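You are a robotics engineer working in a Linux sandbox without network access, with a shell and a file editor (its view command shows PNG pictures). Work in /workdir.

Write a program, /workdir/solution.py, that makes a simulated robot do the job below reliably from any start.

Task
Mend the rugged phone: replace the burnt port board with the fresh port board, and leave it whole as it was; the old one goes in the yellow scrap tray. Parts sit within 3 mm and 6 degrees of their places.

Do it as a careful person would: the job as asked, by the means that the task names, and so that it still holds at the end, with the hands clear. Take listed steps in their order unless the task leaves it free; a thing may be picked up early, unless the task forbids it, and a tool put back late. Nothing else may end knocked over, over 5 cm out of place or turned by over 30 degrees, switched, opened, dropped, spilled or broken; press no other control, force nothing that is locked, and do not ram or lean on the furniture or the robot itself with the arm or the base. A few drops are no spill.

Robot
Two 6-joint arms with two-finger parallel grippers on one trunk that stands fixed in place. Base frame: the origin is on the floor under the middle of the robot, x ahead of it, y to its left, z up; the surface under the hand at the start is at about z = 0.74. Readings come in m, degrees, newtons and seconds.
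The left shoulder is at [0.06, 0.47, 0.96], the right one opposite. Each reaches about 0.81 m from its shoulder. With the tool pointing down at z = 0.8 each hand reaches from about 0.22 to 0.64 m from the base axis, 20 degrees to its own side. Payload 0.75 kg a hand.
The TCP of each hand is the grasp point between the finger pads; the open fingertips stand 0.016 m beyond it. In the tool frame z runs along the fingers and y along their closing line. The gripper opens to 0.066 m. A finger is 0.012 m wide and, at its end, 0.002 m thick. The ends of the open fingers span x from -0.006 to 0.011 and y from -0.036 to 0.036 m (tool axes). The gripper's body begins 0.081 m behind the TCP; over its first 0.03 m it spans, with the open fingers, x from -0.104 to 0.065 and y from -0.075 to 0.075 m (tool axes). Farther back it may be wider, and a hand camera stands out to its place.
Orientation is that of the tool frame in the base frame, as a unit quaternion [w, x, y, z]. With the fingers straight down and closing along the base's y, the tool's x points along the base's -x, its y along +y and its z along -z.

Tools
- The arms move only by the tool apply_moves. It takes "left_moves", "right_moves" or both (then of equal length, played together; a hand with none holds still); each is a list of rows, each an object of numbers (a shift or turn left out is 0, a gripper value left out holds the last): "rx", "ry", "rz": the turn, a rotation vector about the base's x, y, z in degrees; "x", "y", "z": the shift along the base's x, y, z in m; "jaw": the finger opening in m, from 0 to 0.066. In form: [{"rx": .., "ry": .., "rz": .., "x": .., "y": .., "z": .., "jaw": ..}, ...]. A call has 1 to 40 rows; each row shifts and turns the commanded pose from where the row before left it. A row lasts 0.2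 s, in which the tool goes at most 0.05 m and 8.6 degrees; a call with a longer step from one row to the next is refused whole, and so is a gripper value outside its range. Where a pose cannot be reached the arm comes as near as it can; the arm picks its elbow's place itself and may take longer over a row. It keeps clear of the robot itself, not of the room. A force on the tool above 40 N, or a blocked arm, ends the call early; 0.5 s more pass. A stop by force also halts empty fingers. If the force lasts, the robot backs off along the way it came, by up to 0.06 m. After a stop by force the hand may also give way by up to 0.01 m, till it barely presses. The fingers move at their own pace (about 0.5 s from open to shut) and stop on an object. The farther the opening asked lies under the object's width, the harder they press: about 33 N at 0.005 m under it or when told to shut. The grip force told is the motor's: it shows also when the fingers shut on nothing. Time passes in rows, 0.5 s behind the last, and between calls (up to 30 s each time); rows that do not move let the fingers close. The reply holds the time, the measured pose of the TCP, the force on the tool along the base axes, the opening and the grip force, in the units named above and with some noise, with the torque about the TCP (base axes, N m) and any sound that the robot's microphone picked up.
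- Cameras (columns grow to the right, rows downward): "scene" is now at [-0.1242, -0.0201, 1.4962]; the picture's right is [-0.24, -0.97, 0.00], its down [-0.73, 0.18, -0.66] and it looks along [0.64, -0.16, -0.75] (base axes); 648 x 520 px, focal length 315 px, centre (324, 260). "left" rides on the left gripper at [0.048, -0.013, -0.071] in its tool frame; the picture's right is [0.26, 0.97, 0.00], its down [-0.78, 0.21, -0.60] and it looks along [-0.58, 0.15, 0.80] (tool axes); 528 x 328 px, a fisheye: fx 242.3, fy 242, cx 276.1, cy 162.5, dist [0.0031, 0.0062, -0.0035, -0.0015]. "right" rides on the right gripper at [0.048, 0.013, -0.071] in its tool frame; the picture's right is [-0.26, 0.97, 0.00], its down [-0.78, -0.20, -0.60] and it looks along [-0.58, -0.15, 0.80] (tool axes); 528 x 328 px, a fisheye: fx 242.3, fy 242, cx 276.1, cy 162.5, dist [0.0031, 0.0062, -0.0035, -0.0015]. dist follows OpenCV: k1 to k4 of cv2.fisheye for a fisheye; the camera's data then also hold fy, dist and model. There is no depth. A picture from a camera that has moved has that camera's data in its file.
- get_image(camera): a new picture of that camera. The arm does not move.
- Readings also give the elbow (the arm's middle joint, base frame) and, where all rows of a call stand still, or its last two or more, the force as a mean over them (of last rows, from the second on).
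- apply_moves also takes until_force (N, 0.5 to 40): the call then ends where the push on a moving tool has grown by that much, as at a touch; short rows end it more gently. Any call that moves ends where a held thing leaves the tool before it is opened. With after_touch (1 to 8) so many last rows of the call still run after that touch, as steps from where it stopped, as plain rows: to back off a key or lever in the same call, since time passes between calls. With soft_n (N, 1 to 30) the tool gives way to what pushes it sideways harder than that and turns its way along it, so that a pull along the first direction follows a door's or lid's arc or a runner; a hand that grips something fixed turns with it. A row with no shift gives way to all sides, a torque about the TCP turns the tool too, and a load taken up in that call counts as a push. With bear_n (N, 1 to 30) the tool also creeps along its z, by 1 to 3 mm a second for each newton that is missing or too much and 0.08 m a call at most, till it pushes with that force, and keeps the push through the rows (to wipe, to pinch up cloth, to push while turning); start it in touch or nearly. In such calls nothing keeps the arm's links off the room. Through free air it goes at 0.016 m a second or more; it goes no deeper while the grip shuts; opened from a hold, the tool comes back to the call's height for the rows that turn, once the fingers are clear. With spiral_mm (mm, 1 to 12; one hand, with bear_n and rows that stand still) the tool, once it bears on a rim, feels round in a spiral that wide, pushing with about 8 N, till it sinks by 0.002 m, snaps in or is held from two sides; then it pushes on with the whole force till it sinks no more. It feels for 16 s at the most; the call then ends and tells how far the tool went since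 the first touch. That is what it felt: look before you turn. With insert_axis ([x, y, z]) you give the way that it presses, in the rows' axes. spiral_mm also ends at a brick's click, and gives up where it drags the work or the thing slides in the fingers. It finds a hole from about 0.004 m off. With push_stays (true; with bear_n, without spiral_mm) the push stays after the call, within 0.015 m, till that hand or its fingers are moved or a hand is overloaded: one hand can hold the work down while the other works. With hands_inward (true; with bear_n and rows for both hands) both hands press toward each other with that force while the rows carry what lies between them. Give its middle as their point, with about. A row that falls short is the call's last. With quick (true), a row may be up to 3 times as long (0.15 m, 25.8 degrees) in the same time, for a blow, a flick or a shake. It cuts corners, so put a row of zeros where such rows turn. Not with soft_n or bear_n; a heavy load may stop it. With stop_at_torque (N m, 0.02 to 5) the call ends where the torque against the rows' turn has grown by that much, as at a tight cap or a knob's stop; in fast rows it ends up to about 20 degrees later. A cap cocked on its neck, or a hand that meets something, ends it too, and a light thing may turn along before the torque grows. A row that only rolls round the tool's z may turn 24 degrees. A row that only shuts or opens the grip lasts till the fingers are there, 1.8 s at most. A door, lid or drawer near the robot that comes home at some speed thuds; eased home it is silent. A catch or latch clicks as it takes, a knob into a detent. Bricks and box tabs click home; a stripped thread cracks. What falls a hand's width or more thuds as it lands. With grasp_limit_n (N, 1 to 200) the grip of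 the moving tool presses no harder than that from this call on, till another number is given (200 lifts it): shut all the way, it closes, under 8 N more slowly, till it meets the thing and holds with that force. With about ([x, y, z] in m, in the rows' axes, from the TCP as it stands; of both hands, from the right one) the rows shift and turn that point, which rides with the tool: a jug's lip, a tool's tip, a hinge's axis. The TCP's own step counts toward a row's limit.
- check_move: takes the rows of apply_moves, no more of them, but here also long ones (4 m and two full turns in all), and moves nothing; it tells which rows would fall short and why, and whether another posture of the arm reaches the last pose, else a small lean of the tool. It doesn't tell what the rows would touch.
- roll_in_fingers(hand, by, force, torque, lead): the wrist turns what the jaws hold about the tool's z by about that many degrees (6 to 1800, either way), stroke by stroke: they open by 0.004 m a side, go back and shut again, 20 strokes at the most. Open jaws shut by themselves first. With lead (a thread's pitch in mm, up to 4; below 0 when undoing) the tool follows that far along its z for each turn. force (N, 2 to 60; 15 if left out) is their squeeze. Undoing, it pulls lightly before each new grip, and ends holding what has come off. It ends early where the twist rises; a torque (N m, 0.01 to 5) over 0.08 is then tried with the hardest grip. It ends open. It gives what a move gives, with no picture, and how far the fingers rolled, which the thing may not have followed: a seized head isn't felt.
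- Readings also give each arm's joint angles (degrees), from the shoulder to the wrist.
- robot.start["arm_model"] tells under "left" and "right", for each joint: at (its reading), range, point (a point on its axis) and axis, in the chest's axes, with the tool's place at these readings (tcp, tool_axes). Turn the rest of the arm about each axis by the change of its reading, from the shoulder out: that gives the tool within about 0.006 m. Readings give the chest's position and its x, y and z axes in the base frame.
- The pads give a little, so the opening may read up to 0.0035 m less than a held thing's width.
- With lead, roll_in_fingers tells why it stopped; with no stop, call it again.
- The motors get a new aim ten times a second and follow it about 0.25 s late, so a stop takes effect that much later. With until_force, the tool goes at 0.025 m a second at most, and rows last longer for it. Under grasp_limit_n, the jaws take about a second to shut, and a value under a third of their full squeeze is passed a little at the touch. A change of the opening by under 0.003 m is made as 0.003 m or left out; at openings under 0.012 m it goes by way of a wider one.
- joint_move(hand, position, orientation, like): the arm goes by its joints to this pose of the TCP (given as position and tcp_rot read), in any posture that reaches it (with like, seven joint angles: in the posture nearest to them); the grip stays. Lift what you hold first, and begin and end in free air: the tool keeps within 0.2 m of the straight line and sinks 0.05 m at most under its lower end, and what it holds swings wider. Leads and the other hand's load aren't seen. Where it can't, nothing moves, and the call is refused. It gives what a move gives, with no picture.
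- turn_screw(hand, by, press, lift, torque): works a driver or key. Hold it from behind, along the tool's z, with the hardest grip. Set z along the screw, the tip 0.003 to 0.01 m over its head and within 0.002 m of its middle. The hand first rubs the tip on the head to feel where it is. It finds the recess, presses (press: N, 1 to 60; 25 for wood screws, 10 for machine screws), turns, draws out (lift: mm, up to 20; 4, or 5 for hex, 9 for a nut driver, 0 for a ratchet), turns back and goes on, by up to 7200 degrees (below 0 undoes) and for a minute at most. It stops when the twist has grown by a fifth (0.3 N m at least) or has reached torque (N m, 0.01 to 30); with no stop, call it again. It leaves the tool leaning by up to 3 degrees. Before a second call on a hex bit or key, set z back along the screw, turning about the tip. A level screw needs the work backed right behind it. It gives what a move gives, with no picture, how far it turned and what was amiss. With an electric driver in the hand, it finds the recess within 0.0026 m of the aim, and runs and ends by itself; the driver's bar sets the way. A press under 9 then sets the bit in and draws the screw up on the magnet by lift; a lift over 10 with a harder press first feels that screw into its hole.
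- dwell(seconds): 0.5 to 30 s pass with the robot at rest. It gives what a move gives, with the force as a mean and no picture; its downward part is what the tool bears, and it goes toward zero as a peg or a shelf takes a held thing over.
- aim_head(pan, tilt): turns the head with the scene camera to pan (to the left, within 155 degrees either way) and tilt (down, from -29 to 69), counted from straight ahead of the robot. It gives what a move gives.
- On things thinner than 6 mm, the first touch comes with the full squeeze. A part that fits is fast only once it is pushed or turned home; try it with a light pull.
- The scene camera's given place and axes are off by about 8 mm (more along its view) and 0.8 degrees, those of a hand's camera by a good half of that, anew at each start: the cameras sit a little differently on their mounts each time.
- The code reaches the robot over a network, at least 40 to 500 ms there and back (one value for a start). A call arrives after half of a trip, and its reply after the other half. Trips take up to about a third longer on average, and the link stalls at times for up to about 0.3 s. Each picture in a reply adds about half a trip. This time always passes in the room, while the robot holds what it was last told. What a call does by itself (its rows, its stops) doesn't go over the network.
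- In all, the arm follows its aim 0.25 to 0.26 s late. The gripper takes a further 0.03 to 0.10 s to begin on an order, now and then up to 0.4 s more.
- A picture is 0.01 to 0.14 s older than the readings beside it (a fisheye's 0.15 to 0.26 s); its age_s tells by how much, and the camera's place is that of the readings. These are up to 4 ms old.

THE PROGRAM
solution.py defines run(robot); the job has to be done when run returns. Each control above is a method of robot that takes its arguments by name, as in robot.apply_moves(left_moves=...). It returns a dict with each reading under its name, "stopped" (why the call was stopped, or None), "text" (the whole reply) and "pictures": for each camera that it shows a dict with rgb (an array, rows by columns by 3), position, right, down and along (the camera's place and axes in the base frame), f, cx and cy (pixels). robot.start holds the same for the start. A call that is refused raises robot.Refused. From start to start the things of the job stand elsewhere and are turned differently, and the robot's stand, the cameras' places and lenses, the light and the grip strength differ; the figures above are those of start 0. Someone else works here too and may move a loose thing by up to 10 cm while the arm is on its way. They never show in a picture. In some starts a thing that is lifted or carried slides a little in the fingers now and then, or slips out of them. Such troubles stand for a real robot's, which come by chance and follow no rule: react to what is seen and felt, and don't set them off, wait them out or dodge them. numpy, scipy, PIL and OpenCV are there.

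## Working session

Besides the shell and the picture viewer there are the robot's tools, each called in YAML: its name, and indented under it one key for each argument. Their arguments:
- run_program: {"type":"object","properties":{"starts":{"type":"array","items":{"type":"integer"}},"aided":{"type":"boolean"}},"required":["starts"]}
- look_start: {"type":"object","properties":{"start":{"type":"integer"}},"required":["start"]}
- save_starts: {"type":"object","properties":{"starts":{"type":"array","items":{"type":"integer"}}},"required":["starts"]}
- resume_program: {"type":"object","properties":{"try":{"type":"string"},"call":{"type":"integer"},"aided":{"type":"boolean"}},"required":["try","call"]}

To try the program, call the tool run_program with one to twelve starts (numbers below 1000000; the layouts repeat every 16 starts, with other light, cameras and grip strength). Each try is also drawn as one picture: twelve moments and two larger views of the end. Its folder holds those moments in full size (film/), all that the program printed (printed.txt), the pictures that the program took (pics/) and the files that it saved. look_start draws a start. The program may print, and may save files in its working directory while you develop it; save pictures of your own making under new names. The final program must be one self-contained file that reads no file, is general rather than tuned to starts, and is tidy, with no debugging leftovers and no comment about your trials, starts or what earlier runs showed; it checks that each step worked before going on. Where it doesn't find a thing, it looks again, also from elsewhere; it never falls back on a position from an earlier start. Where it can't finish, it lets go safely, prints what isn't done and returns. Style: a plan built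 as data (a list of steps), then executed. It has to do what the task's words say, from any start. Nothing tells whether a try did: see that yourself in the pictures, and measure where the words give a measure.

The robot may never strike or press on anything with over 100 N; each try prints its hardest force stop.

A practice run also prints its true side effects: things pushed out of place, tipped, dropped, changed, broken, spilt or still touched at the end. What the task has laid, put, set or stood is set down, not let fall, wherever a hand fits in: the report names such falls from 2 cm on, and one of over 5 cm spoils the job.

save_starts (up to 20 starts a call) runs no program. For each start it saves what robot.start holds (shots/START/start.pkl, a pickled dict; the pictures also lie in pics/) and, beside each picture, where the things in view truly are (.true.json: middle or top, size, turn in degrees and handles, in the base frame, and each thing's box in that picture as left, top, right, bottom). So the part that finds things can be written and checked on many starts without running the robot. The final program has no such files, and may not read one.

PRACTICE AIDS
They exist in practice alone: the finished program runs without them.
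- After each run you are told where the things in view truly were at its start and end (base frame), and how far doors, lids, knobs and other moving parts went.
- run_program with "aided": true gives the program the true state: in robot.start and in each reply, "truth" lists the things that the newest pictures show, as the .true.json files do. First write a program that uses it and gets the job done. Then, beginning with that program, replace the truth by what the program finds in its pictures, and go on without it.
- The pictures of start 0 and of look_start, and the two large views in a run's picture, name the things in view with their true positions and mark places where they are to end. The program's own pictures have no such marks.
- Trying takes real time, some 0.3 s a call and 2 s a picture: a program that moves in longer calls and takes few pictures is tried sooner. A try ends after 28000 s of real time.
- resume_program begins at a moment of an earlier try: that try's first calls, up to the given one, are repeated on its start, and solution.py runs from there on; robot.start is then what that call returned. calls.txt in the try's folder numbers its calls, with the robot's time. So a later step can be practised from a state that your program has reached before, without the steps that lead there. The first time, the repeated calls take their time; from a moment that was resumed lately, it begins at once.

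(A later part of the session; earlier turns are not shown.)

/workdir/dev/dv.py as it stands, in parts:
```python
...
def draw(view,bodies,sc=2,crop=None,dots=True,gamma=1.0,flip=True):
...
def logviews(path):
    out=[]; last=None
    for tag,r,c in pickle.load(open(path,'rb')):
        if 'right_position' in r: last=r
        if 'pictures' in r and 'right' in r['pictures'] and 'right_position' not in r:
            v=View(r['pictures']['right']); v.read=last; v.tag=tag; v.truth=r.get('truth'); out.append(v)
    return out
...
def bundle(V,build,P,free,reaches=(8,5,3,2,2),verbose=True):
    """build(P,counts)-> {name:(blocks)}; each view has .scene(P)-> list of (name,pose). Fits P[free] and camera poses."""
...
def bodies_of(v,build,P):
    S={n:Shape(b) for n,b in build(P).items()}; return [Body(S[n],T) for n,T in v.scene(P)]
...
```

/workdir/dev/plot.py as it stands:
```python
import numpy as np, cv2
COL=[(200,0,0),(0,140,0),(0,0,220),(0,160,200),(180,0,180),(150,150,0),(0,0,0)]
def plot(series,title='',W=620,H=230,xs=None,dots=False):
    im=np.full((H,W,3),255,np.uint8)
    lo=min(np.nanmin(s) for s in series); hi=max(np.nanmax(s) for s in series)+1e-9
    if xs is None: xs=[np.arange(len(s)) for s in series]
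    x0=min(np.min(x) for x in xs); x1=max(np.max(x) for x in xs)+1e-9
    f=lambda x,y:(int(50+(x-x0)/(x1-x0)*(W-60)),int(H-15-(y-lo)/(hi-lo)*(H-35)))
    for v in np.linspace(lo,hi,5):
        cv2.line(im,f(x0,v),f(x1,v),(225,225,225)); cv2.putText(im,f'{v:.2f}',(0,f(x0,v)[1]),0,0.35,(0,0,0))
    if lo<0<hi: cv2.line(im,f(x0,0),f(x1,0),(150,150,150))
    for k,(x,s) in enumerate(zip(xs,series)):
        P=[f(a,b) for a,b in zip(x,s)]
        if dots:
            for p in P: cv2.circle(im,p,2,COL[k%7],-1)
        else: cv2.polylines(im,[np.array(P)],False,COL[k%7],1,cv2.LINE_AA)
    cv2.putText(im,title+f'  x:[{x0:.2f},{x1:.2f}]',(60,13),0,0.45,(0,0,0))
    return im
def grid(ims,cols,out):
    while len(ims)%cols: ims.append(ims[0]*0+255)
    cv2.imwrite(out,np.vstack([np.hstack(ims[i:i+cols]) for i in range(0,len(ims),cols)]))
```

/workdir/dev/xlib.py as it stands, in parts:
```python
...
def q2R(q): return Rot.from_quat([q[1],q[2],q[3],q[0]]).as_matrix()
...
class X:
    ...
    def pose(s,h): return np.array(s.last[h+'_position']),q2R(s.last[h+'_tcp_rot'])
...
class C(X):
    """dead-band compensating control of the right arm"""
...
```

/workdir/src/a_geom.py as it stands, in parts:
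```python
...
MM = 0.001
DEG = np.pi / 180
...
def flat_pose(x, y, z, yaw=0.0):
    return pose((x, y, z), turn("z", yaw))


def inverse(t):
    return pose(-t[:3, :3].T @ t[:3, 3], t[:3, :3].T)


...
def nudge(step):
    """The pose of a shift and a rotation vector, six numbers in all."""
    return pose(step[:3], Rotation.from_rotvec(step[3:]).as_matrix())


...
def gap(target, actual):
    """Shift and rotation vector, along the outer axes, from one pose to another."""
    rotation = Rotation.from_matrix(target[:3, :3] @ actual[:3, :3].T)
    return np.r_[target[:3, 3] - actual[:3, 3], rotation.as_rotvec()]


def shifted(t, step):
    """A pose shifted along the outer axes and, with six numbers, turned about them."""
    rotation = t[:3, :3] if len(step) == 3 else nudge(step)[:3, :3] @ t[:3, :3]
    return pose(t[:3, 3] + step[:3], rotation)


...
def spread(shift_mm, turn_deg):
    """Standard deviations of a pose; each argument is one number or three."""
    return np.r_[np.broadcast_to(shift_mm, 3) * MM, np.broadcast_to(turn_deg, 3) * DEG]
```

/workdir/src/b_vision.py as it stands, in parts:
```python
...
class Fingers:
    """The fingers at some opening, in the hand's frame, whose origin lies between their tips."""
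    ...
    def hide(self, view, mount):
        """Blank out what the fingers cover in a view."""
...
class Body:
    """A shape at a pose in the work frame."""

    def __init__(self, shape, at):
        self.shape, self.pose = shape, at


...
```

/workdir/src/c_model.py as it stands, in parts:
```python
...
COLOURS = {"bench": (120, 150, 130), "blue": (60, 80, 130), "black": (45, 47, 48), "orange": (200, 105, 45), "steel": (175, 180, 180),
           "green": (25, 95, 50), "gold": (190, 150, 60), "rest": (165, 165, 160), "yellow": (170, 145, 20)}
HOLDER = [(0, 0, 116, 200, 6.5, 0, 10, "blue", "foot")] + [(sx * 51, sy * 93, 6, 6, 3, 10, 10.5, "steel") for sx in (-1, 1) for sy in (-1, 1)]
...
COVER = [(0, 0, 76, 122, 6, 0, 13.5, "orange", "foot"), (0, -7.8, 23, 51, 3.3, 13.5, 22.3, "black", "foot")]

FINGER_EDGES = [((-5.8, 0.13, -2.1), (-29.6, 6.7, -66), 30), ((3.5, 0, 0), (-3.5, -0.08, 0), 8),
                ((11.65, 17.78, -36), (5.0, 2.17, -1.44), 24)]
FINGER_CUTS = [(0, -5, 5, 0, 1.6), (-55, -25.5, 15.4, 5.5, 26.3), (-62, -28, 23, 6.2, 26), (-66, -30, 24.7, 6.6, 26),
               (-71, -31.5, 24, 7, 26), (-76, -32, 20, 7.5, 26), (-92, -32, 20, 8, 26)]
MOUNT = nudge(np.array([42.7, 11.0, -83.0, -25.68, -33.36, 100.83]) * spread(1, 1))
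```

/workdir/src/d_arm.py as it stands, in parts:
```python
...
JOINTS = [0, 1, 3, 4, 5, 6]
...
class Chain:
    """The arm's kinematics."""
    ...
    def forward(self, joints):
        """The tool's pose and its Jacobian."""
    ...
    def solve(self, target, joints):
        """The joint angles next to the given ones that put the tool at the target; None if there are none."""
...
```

View /workdir/pics/s1.png

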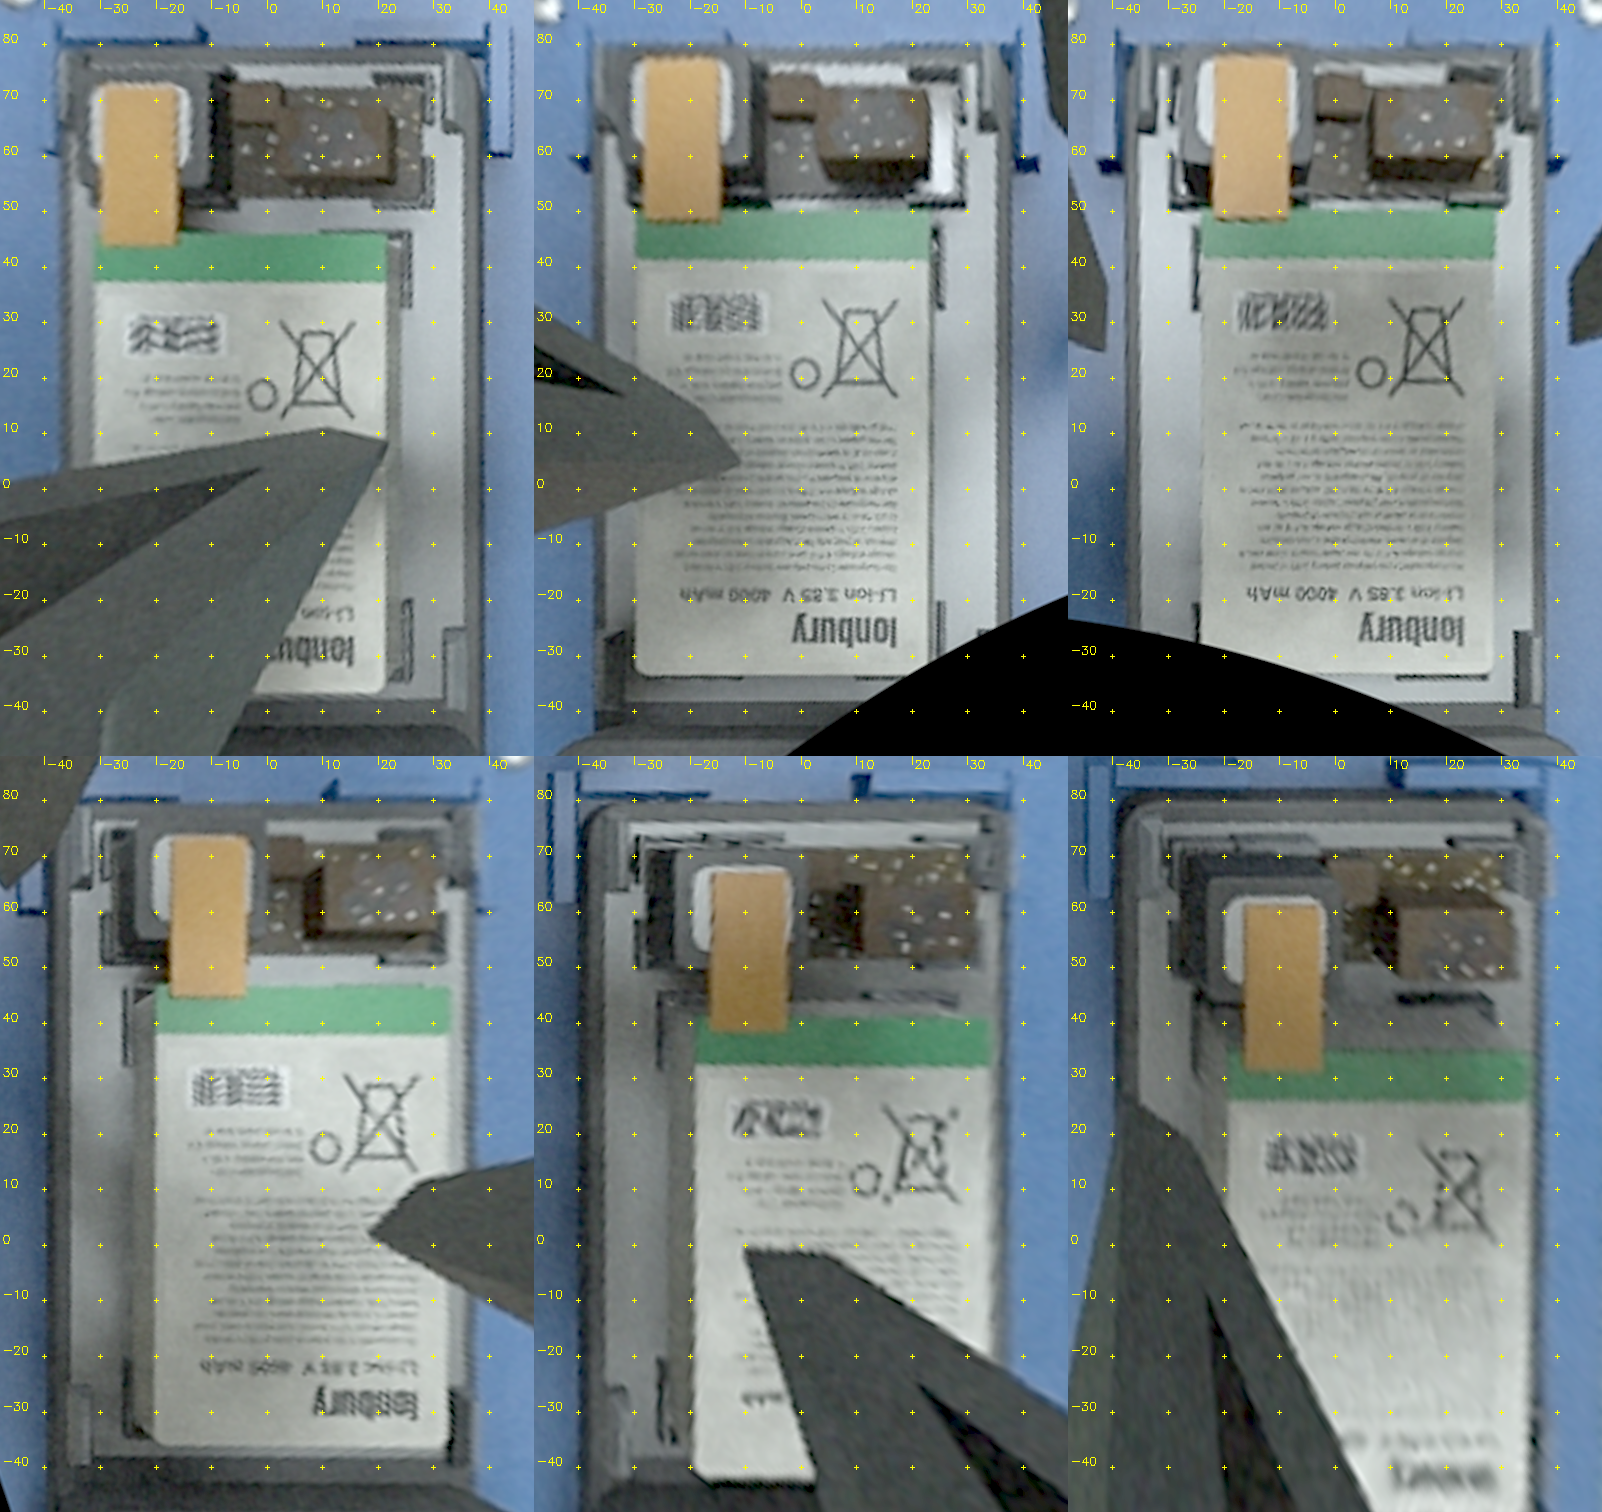

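```bash
cd /workdir; python3 - <<'E'
m=open('src/c_model.py').read()
a=m.index('FINGER_EDGES'); b=m.index('FINGER_CUTS')
m=m[:a]+'''FINGER_EDGES = [((-5.8, 0.06, -2.16), (-29.55, 6.63, -66), 30), ((3.5, -0.05, 0), (-3.5, -0.13, -0.05), 8),
                ((11.71, 17.73, -36), (5.04, 2.23, -1.44), 24)]
'''+m[b:]
m=m.replace('"yellow": (170, 145, 20)}','"yellow": (170, 145, 20),\n "floor": (125, 130, 135), "label": (175, 180, 170), "band": (45, 135, 80), "flex": (200, 125, 50), "brown": (45, 36, 25), "foil": (100, 103, 98)}')
open('src/c_model.py','w').write(m)
E
cat > /tmp/b1.py <<'E'
exec(open('/workdir/dev/dv.py').read())
V=logviews('/workdir/runs/010_start0/log.pkl'); PP=pickle.load(open('/tmp/poses10.pkl','rb'))
M=pose(np.array([45.75,13.2,-88.6])*MM,MOUNT[:3,:3])
T=flat_pose(0.5,-0.135,0.74)
def scene(P):
    return [('holder',T),('phone',T@flat_pose(P['px']*MM,P['py']*MM,0,P['pa'])),('battery',T@flat_pose(P['bx']*MM,P['by']*MM,17*MM,P['ba'])),
            ('speaker',T@flat_pose(P['sx']*MM,P['sy']*MM,18.5*MM,P['pa'])),('burnt',T@flat_pose(P['ox']*MM,P['oy']*MM,17*MM,P['pa'])),
            ('rest',flat_pose(P['rx']*MM,P['ry']*MM,0.74,P['ra'])),('fresh',flat_pose(P['fx']*MM,P['fy']*MM,0.752,P['fa'])),('tray',flat_pose(P['tx']*MM,P['ty']*MM,0.74,P['ta'])),
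            ('cover',flat_pose(P['cx']*MM,P['cy']*MM,0.74,P['ca']))]
for v,p in zip(V,PP): v.pose=p; v.scene=scene; Fingers(v.read['right_grip_width']).hide(v,M)
def build(P):
    g=type('G',(),P)
    board=lambda a,b:[(0,0,56,20,1,0,g.pcb,a,'foot'),(g.canx,g.cany,g.canw,g.canl,0.5,g.pcb,g.canz,b),(g.ux,g.uy,g.uw,g.ul,0.5,g.pcb,g.uz,b)]
    return dict(holder=HOLDER,
      phone=[(0,0,76,160,7,10,17,'black','foot'),(0,g.fly,g.flw,g.fll,g.flr,17,17.05,'floor'),(0,g.iy,g.iw,g.il,g.ir,17,g.iz,'black'),(g.plx,g.ply,g.plw,g.pll,g.plr,g.iz,g.plz,'orange'),
         (g.l1,g.ly,g.ld,g.ld,g.ld/2,g.plz,g.lz,'steel'),(g.l2,g.ly,g.ld,g.ld,g.ld/2,g.plz,g.lz,'steel'),(g.l1,g.ly,g.le,g.le,g.le/2,g.lz,g.lz+0.05,'black'),(g.l2,g.ly,g.le,g.le,g.le/2,g.lz,g.lz+0.05,'black')]
         +[(s*g.dx,y,g.dd,g.dd,g.dd/2,g.iz,g.iz+0.3,'steel') for s in (-1,1) for y in (g.dy1,g.dy2)],
      battery=[(0,-50+g.bl/2,48,g.bl,g.br,0,g.bz-0.05,'foil','plain'),(0,-50+g.bl/2,g.bw,g.bl,g.br,g.bz-0.05,g.bz,'label'),(0,-50+g.bl-g.gl/2,g.bw,g.gl,0.2,g.bz,g.bz+0.05,'band'),(g.tbx,g.tby,g.tbw,g.tbl,0.3,g.tbz-0.6,g.tbz,'flex')],
      speaker=[(0,0,22,20,g.sr,0,g.sz,'black'),(0,0,g.sw,g.sl,g.sr2,g.sz,g.sz2,'steel')],
      burnt=board('brown','brown'),fresh=board('green','steel'),
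      rest=[(0,0,90,60,g.rr,0,g.rz,'rest'),(0,0,g.rw,g.rl,1,g.rz,12,'rest','plain')],
      tray=[(0,0,110,90,g.tr,0,25,'yellow','foot')],
      cover=COVER)
P=dict(px=0,py=0,pa=0,bx=0,by=18,ba=0,sx=-16,sy=62,ox=0,oy=62,rx=360,ry=-71,ra=30,fx=360,fy=-71,fa=30,tx=350,ty=-205,ta=0,cx=537,cy=-307,ca=-88,
  pcb=1.6,canx=14.5,cany=-1,canw=18,canl=12,canz=8,ux=0,uy=6.5,uw=8,ul=7,uz=4.6,fly=19,flw=71,fll=115,flr=3,iy=-61.3,iw=76,il=37.5,ir=7,iz=27.8,plx=6.7,ply=-60.7,plw=47,pll=22.5,plr=6,plz=28.3,
  l1=5,l2=20,ly=-60.5,ld=12,le=8,lz=28.8,dx=31.3,dy1=-47.7,dy2=-73,dd=4,bl=76,bw=48,br=2,bz=9,gl=8,tbx=-16,tby=37,tbw=12.5,tbl=26,tbz=11,sr=2,sz=7.5,sw=16,sl=14,sr2=2,sz2=8,rr=4,rz=3,rw=30,rl=12,tr=8)
if __name__=='__main__':
  fix=('rw','rl','tr','ir','flr')
  P=bundle(V,build,P,[k for k in P if k not in fix],(5,4,3,2,2))
  pickle.dump((P,[v.pose for v in V]),open('/tmp/b1.pkl','wb'))
  cv2.imwrite('/workdir/pics/s1.png',np.vstack([np.hstack([draw(V[i],bodies_of(V[i],build,P),1.8,gamma=0.6) for i in r]) for r in ((1,2),(5,6),(9,11))]))
E
time python3 /tmp/b1.py
```

```text
reach 5 median 0.241 inl 0.794
reach 4 median 0.226 inl 0.803
reach 3 median 0.21 inl 0.812
reach 2 median 0.194 inl 0.817
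reach 2 median 0.194 inl 0.82
px=0.13±0.03, py=0.07±0.09, pa=0.14±0.03, bx=0.10±0.05, by=17.98±0.08, ba=-0.09±0.07, sx=-16.36±0.06, sy=61.99±0.10, ox=0.12±0.10, oy=61.92±0.07, rx=359.55±0.09, ry=-70.42±0.11, ra=29.51±0.13, fx=359.63±0.13, fy=-70.43±0.16, fa=29.30±0.33, tx=347.37±0.12, ty=-207.06±0.13, ta=0.12±0.14, cx=536.58±0.11, cy=-307.65±0.10, ca=-87.59±0.11, pcb=1.13±0.12, canx=14.39±0.12, cany=-1.74±0.12, canw=18.84±0.20, canl=11.87±0.19, canz=7.84±0.12, ux=-0.16±0.22, uy=6.49±0.19, uw=8.68±0.43, ul=6.93±0.24, uz=3.81±0.26, fly=19.08±0.08, flw=70.27±0.05, fll=114.32±0.09, iy=-61.09±0.11, iw=75.57±0.12, il=37.58±0.10, iz=28.58±0.09, plx=6.04±0.07, ply=-61.08±0.10, plw=46.29±0.14, pll=22.16±0.09, plr=5.52±0.27, plz=29.70±0.09, l1=4.07±0.08, l2=19.12±0.08, ly=-61.09±0.10, ld=11.73±0.10, le=7.64±0.11, lz=30.48±0.10, dx=31.15±0.11, dy1=-48.10±0.17, dy2=-73.19±0.18, dd=3.54±0.15, bl=76.29±0.09, bw=48.20±0.06, br=2.13±0.37, bz=9.65±0.05, gl=8.24±0.08, tbx=-16.00±0.08, tby=37.24±0.10, tbw=12.32±0.10, tbl=26.59±0.15, tbz=10.39±0.09, sr=2.66±0.39, sz=7.65±0.11, sw=16.28±0.14, sl=14.16±0.29, sr2=3.37±0.39, sz2=7.99±0.11, rr=5.44±0.42, rz=3.83±0.12
real	0m32.996s
user	0m35.128s
sys	0m0.138s
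```

View /workdir/pics/s1.png

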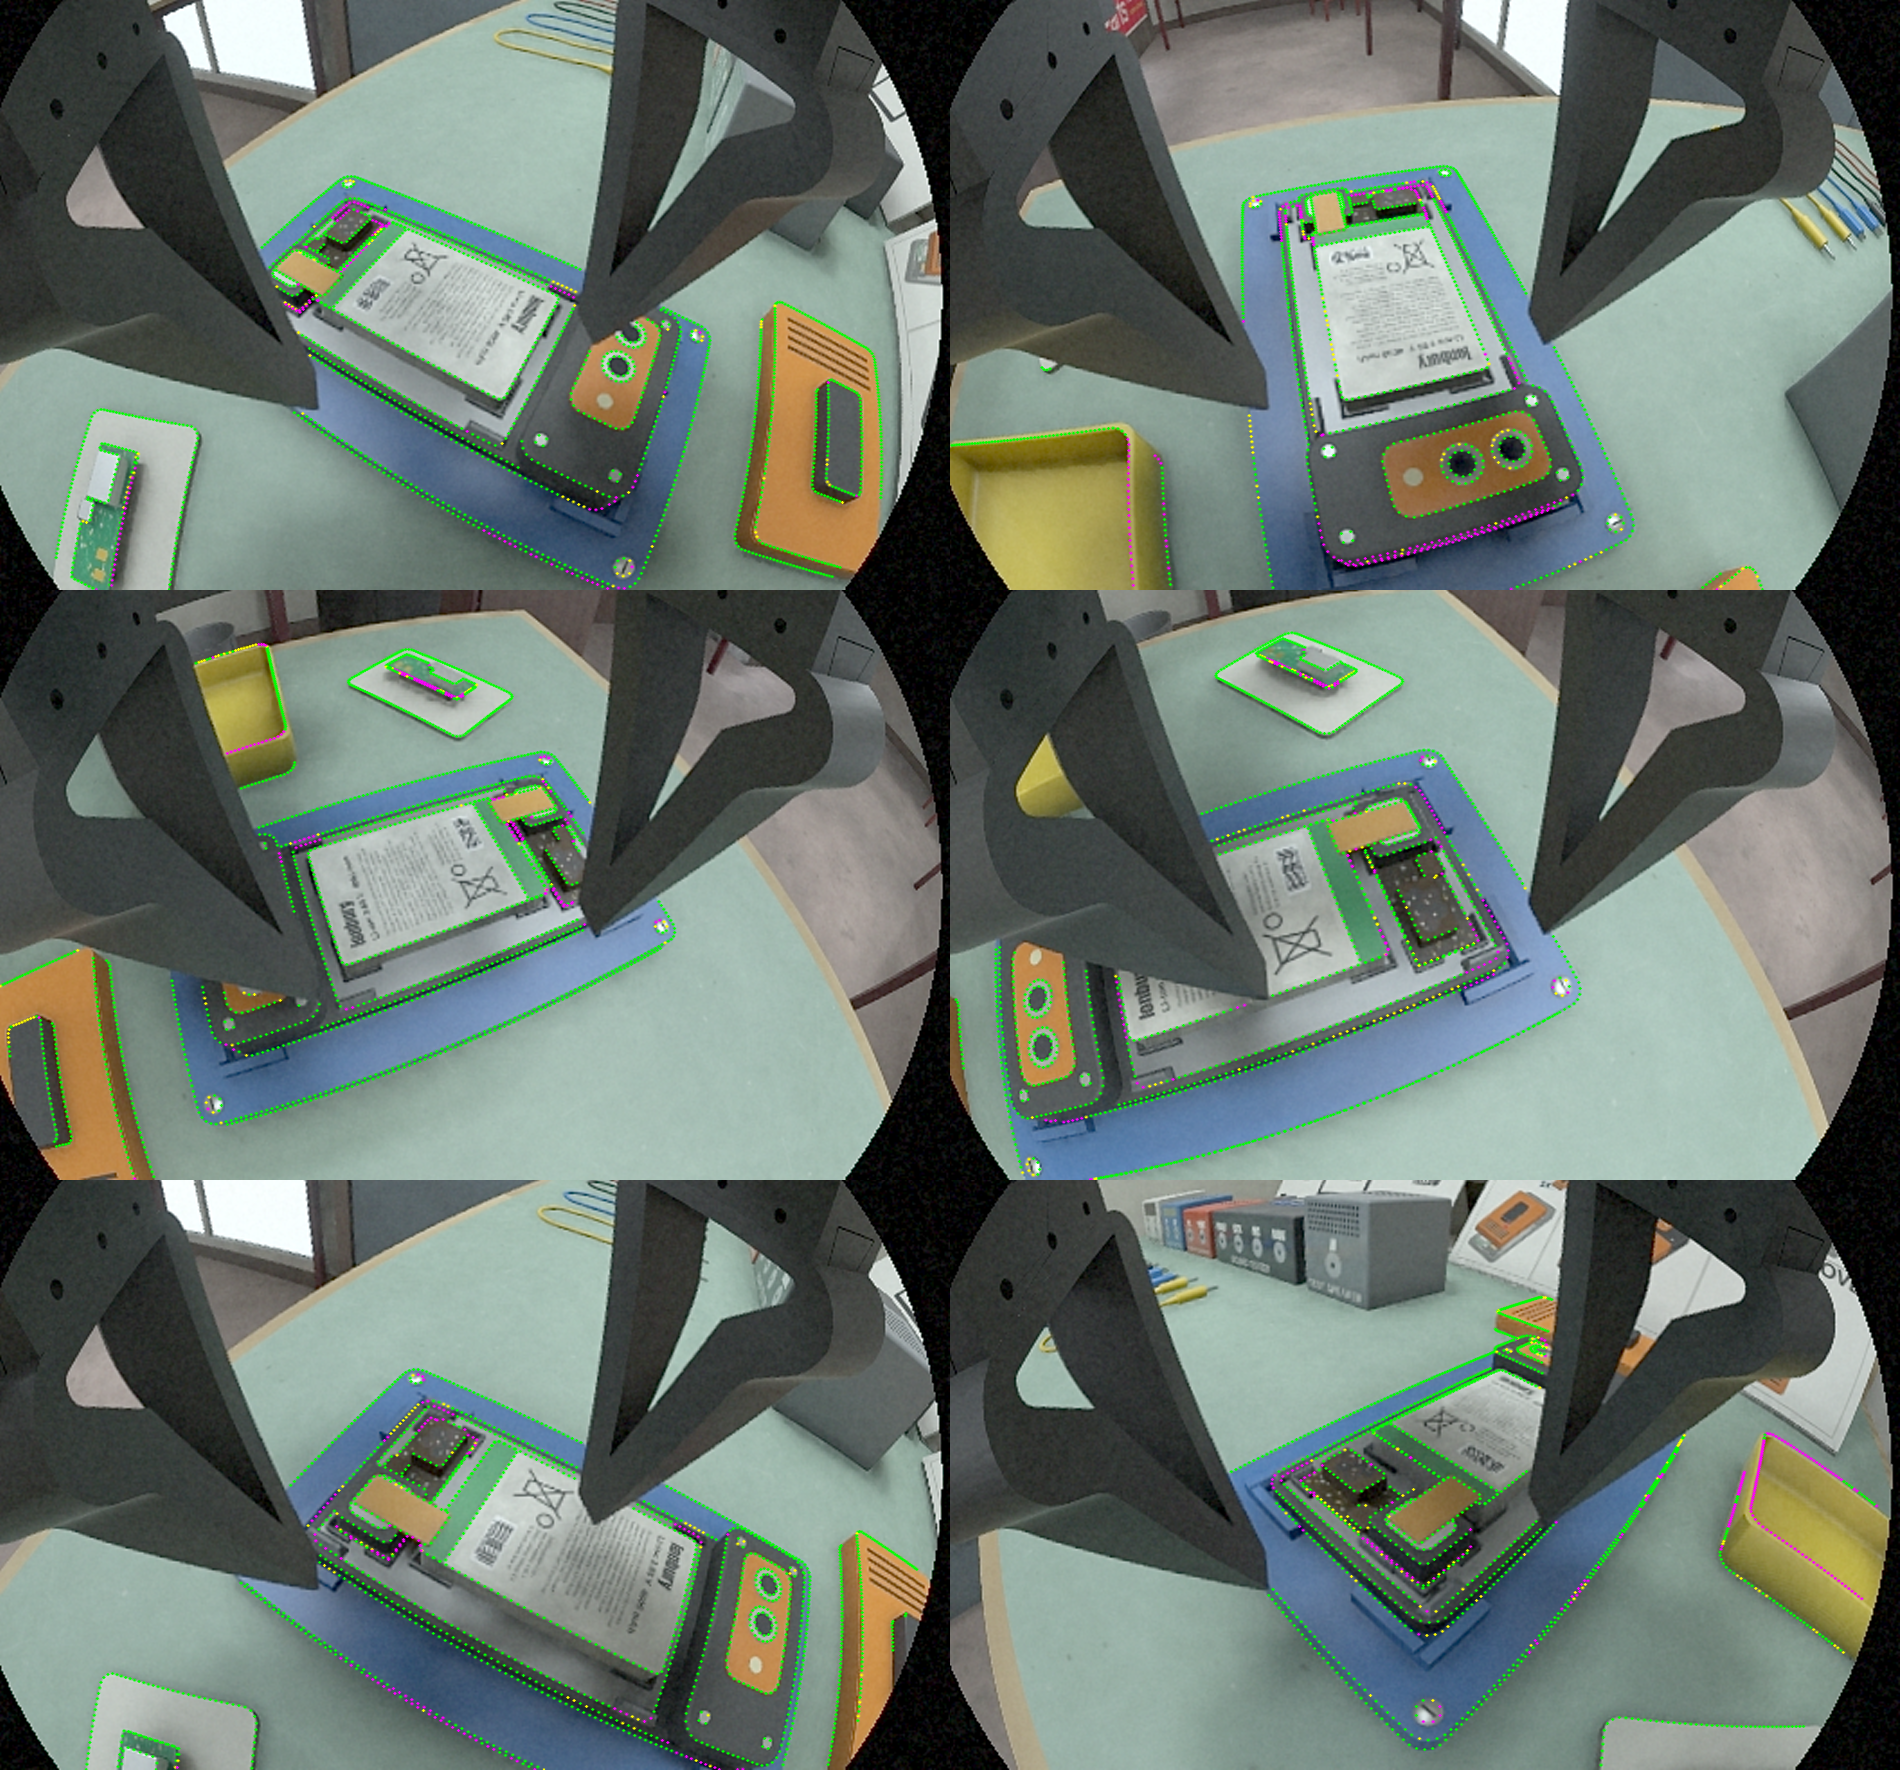

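```bash
cd /workdir; cat > /tmp/c1.py <<'E'
exec(open('/workdir/dev/dv.py').read()); exec(open('/workdir/src/d_arm.py').read())
from xlib import q2R
V=logviews('/workdir/runs/010_start0/log.pkl'); P,PP=pickle.load(open('/tmp/b1.pkl','rb'))
M=pose(np.array([45.75,13.2,-88.6])*MM,MOUNT[:3,:3]); st=pickle.load(open('/workdir/shots/0/start.pkl','rb')); C=Chain(st)
TIP=pose((0,0,0.016))
Q=[];G=[];H=[];R=[]
for v,p in zip(V,PP):
    r=pose(v.read['right_position'],q2R(v.read['right_tcp_rot'])); q=C.solve(r,np.radians(v.read['right_joint angles'])[JOINTS]); h=p@inverse(M)@inverse(TIP)
    dq=C.solve(h,q)-q; Q.append(q); G.append(dq); H.append(h); R.append(r)
    print(np.degrees(q).round(0),'cart',(gap(h@TIP,r@TIP)/spread(1,1)).round(1),'dq',np.degrees(dq).round(2))
for i in range(1,12):
    a=gap(H[i]@TIP,shifted(R[i]@TIP,gap(H[i-1]@TIP,R[i-1]@TIP))); b=gap(H[i]@TIP,C.forward(Q[i]+G[i-1])[0]@TIP)
    print((a/spread(1,1)).round(1),(b/spread(1,1)).round(1))
def res(x): return np.concatenate([gap(h@TIP,C.forward(q+x[:6]*DEG)[0]@nudge(x[6:]*spread(1,1))@TIP)/spread(1,0.3) for h,q in zip(H,Q)]+[x[6:]/3])
s=least_squares(res,np.zeros(12)); print(s.x); print(s.fun[:-6].reshape(-1,6).round(1))
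E
python3 /tmp/c1.py
```

```text
[43. 48. 61. -4. 76. 37.] cart [-7.2  5.  -0.2  2.3 -1.8 -5.9] dq [ 0.58 -2.57  4.8   0.8  -4.77  6.56]
[ 38.  42.  72.  -3.  67. -12.] cart [-5.6  2.2  0.8  2.4 -1.5 -6.2] dq [ 0.16 -2.39  4.31  1.03 -4.36  6.06]
[ 34.  44.  69.  -0.  67. -62.] cart [-2.2 -0.1  0.9  2.2 -1.1 -6.2] dq [-0.35 -2.03  3.71  1.31 -3.81  5.3 ]
[ 39.  46.  59. -11.  81. -57.] cart [-3.3  1.1 -0.1  2.7 -1.9 -5.7] dq [-0.25 -2.41  4.23  1.29 -4.02  5.84]
[  32.   53.   51.    1.   78. -109.] cart [ 0.8  0.7  0.6  2.  -0.9 -6. ] dq [-0.48 -1.85  3.5   1.36 -3.66  5.01]
[  35.   52.   53.   -4.   70. -140.] cart [ 1.4  3.4  2.   2.7 -0.7 -5.8] dq [-0.23 -1.09  1.81  1.19 -2.55  5.49]
[  41.   60.   43.   -7.   72. -134.] cart [ 0.4  3.5  1.5  3.  -0.7 -5.7] dq [-0.22 -1.57  2.89  1.2  -3.25  5.61]
[ 39.  61.  41.  -3.  78. -96.] cart [-0.8  1.2  0.5  2.5 -0.7 -5.8] dq [-0.38 -2.53  4.91  1.43 -4.34  5.31]
[ 40.  55.  52.  -4.  74. -54.] cart [-3.1  1.1  0.7  2.6 -1.2 -6. ] dq [-0.17 -2.64  5.03  1.16 -4.61  5.71]
[43. 55. 51. -6. 78. -7.] cart [-6.4  2.7  0.1  2.6 -1.5 -5.9] dq [ 0.23 -3.19  6.11  1.02 -5.3   6.32]
[46. 57. 46. -8. 79. 41.] cart [-7.6  5.3 -0.4  2.8 -1.7 -5.8] dq [ 0.63 -3.08  6.04  0.63 -5.27  7.03]
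[ 48.  71.  23. -13.  92.  72.] cart [-8.1  6.4 -1.6  2.9 -2.  -5.1] dq [ 0.73 -5.62 11.34  0.74 -7.7   7.68]
[ 1.6 -2.8  1.   0.1  0.3 -0.2] [ 2.6 -1.8  0.7  0.1  0.2 -0. ]
[ 3.3 -2.3  0.1 -0.2  0.4 -0. ] [ 2.6 -2.7 -0.4  0.   0.4  0.1]
[-1.   1.2 -0.9  0.4 -0.9  0.5] [-1.4  0.1  1.   0.1 -0.1 -0.4]
[ 4.1 -0.4  0.7 -0.6  1.  -0.3] [ 1.8 -1.1 -1.8 -0.   0.2  0.6]
[0.5 2.7 1.4 0.7 0.2 0.1] [ 1.1  3.   1.  -0.2  0.1 -0.2]
[-1.   0.1 -0.6  0.4  0.   0.1] [-1.1 -0.6 -0.6  0.1 -0.  -0. ]
[-1.2 -2.3 -0.9 -0.5 -0.  -0.2] [-1.8 -2.4 -0.6  0.2  0.1  0.1]
[-2.2 -0.1  0.1  0.  -0.4 -0.1] [-0.2  1.3  0.5 -0.  -0.4 -0.1]
[-3.3  1.6 -0.5  0.  -0.4  0. ] [-3.4  1.5  0.   0.  -0.2 -0.1]
[-1.2  2.6 -0.5  0.2 -0.2  0.1] [-1.8  1.9 -0.6 -0.2 -0.3 -0.2]
[-0.5  1.1 -1.2  0.  -0.3  0.6] [-5.  -3.4 -1.2 -0.1  0.3 -0. ]
[ 0.1594 -1.4686  3.0956  0.9878 -3.4896  6.0714  3.972   0.2622 -1.8717 -0.0086 -0.3886  0.0028]
[[ 0.3  0.8 -0.   1.1 -0.8  0.1]
 [ 1.6  1.7  0.6  0.4 -0.5  0. ]
 [ 1.6  0.4  0.4 -0.  -0.3  0.4]
 [ 0.1  0.1  0.4  0.2 -0.1 -0.6]
 [-0.2 -1.3  0.1  0.5 -0.9  1. ]
 [ 0.1 -0.6  0.4 -0.  -0.9  0.2]
 [-1.1 -1.4 -0.4  0.2 -1.  -0. ]
 [-1.7 -1.5 -0.5  0.2 -0.2  0.5]
 [-0.1  0.1 -0.1 -0.1 -0.5  0.1]
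 [-0.7  0.2 -0.2  0.4 -0.2 -0.3]
 [-1.  -0.3 -0.2  0.6 -0.6 -0.6]
 [-4.3 -3.4 -0.6  1.  -0.2 -0.4]]
```

```bash
cd /workdir; python3 - <<'E'
s=open('src/b_vision.py').read()
s=s.replace('''    """A shape at a pose in the work frame."""

    def __init__(self, shape, at):
        self.shape, self.pose = shape, at
''','''    """A shape at a place in the work frame, or in the frame of what carries it."""

    def __init__(self, shape, place, carrier=None):
        self.shape, self.place, self.carrier = shape, place, carrier

    @property
    def pose(self):
        return self.place if self.carrier is None else self.carrier.pose @ self.place

    def ride(self, carrier):
        """Stay where it is, but move with another carrier from now on."""
        self.place, self.carrier = (self.pose if carrier is None else inverse(carrier.pose) @ self.pose), carrier
''')
open('/tmp/try.txt','w').write(s)
E
echo ok
```

```text
ok
```

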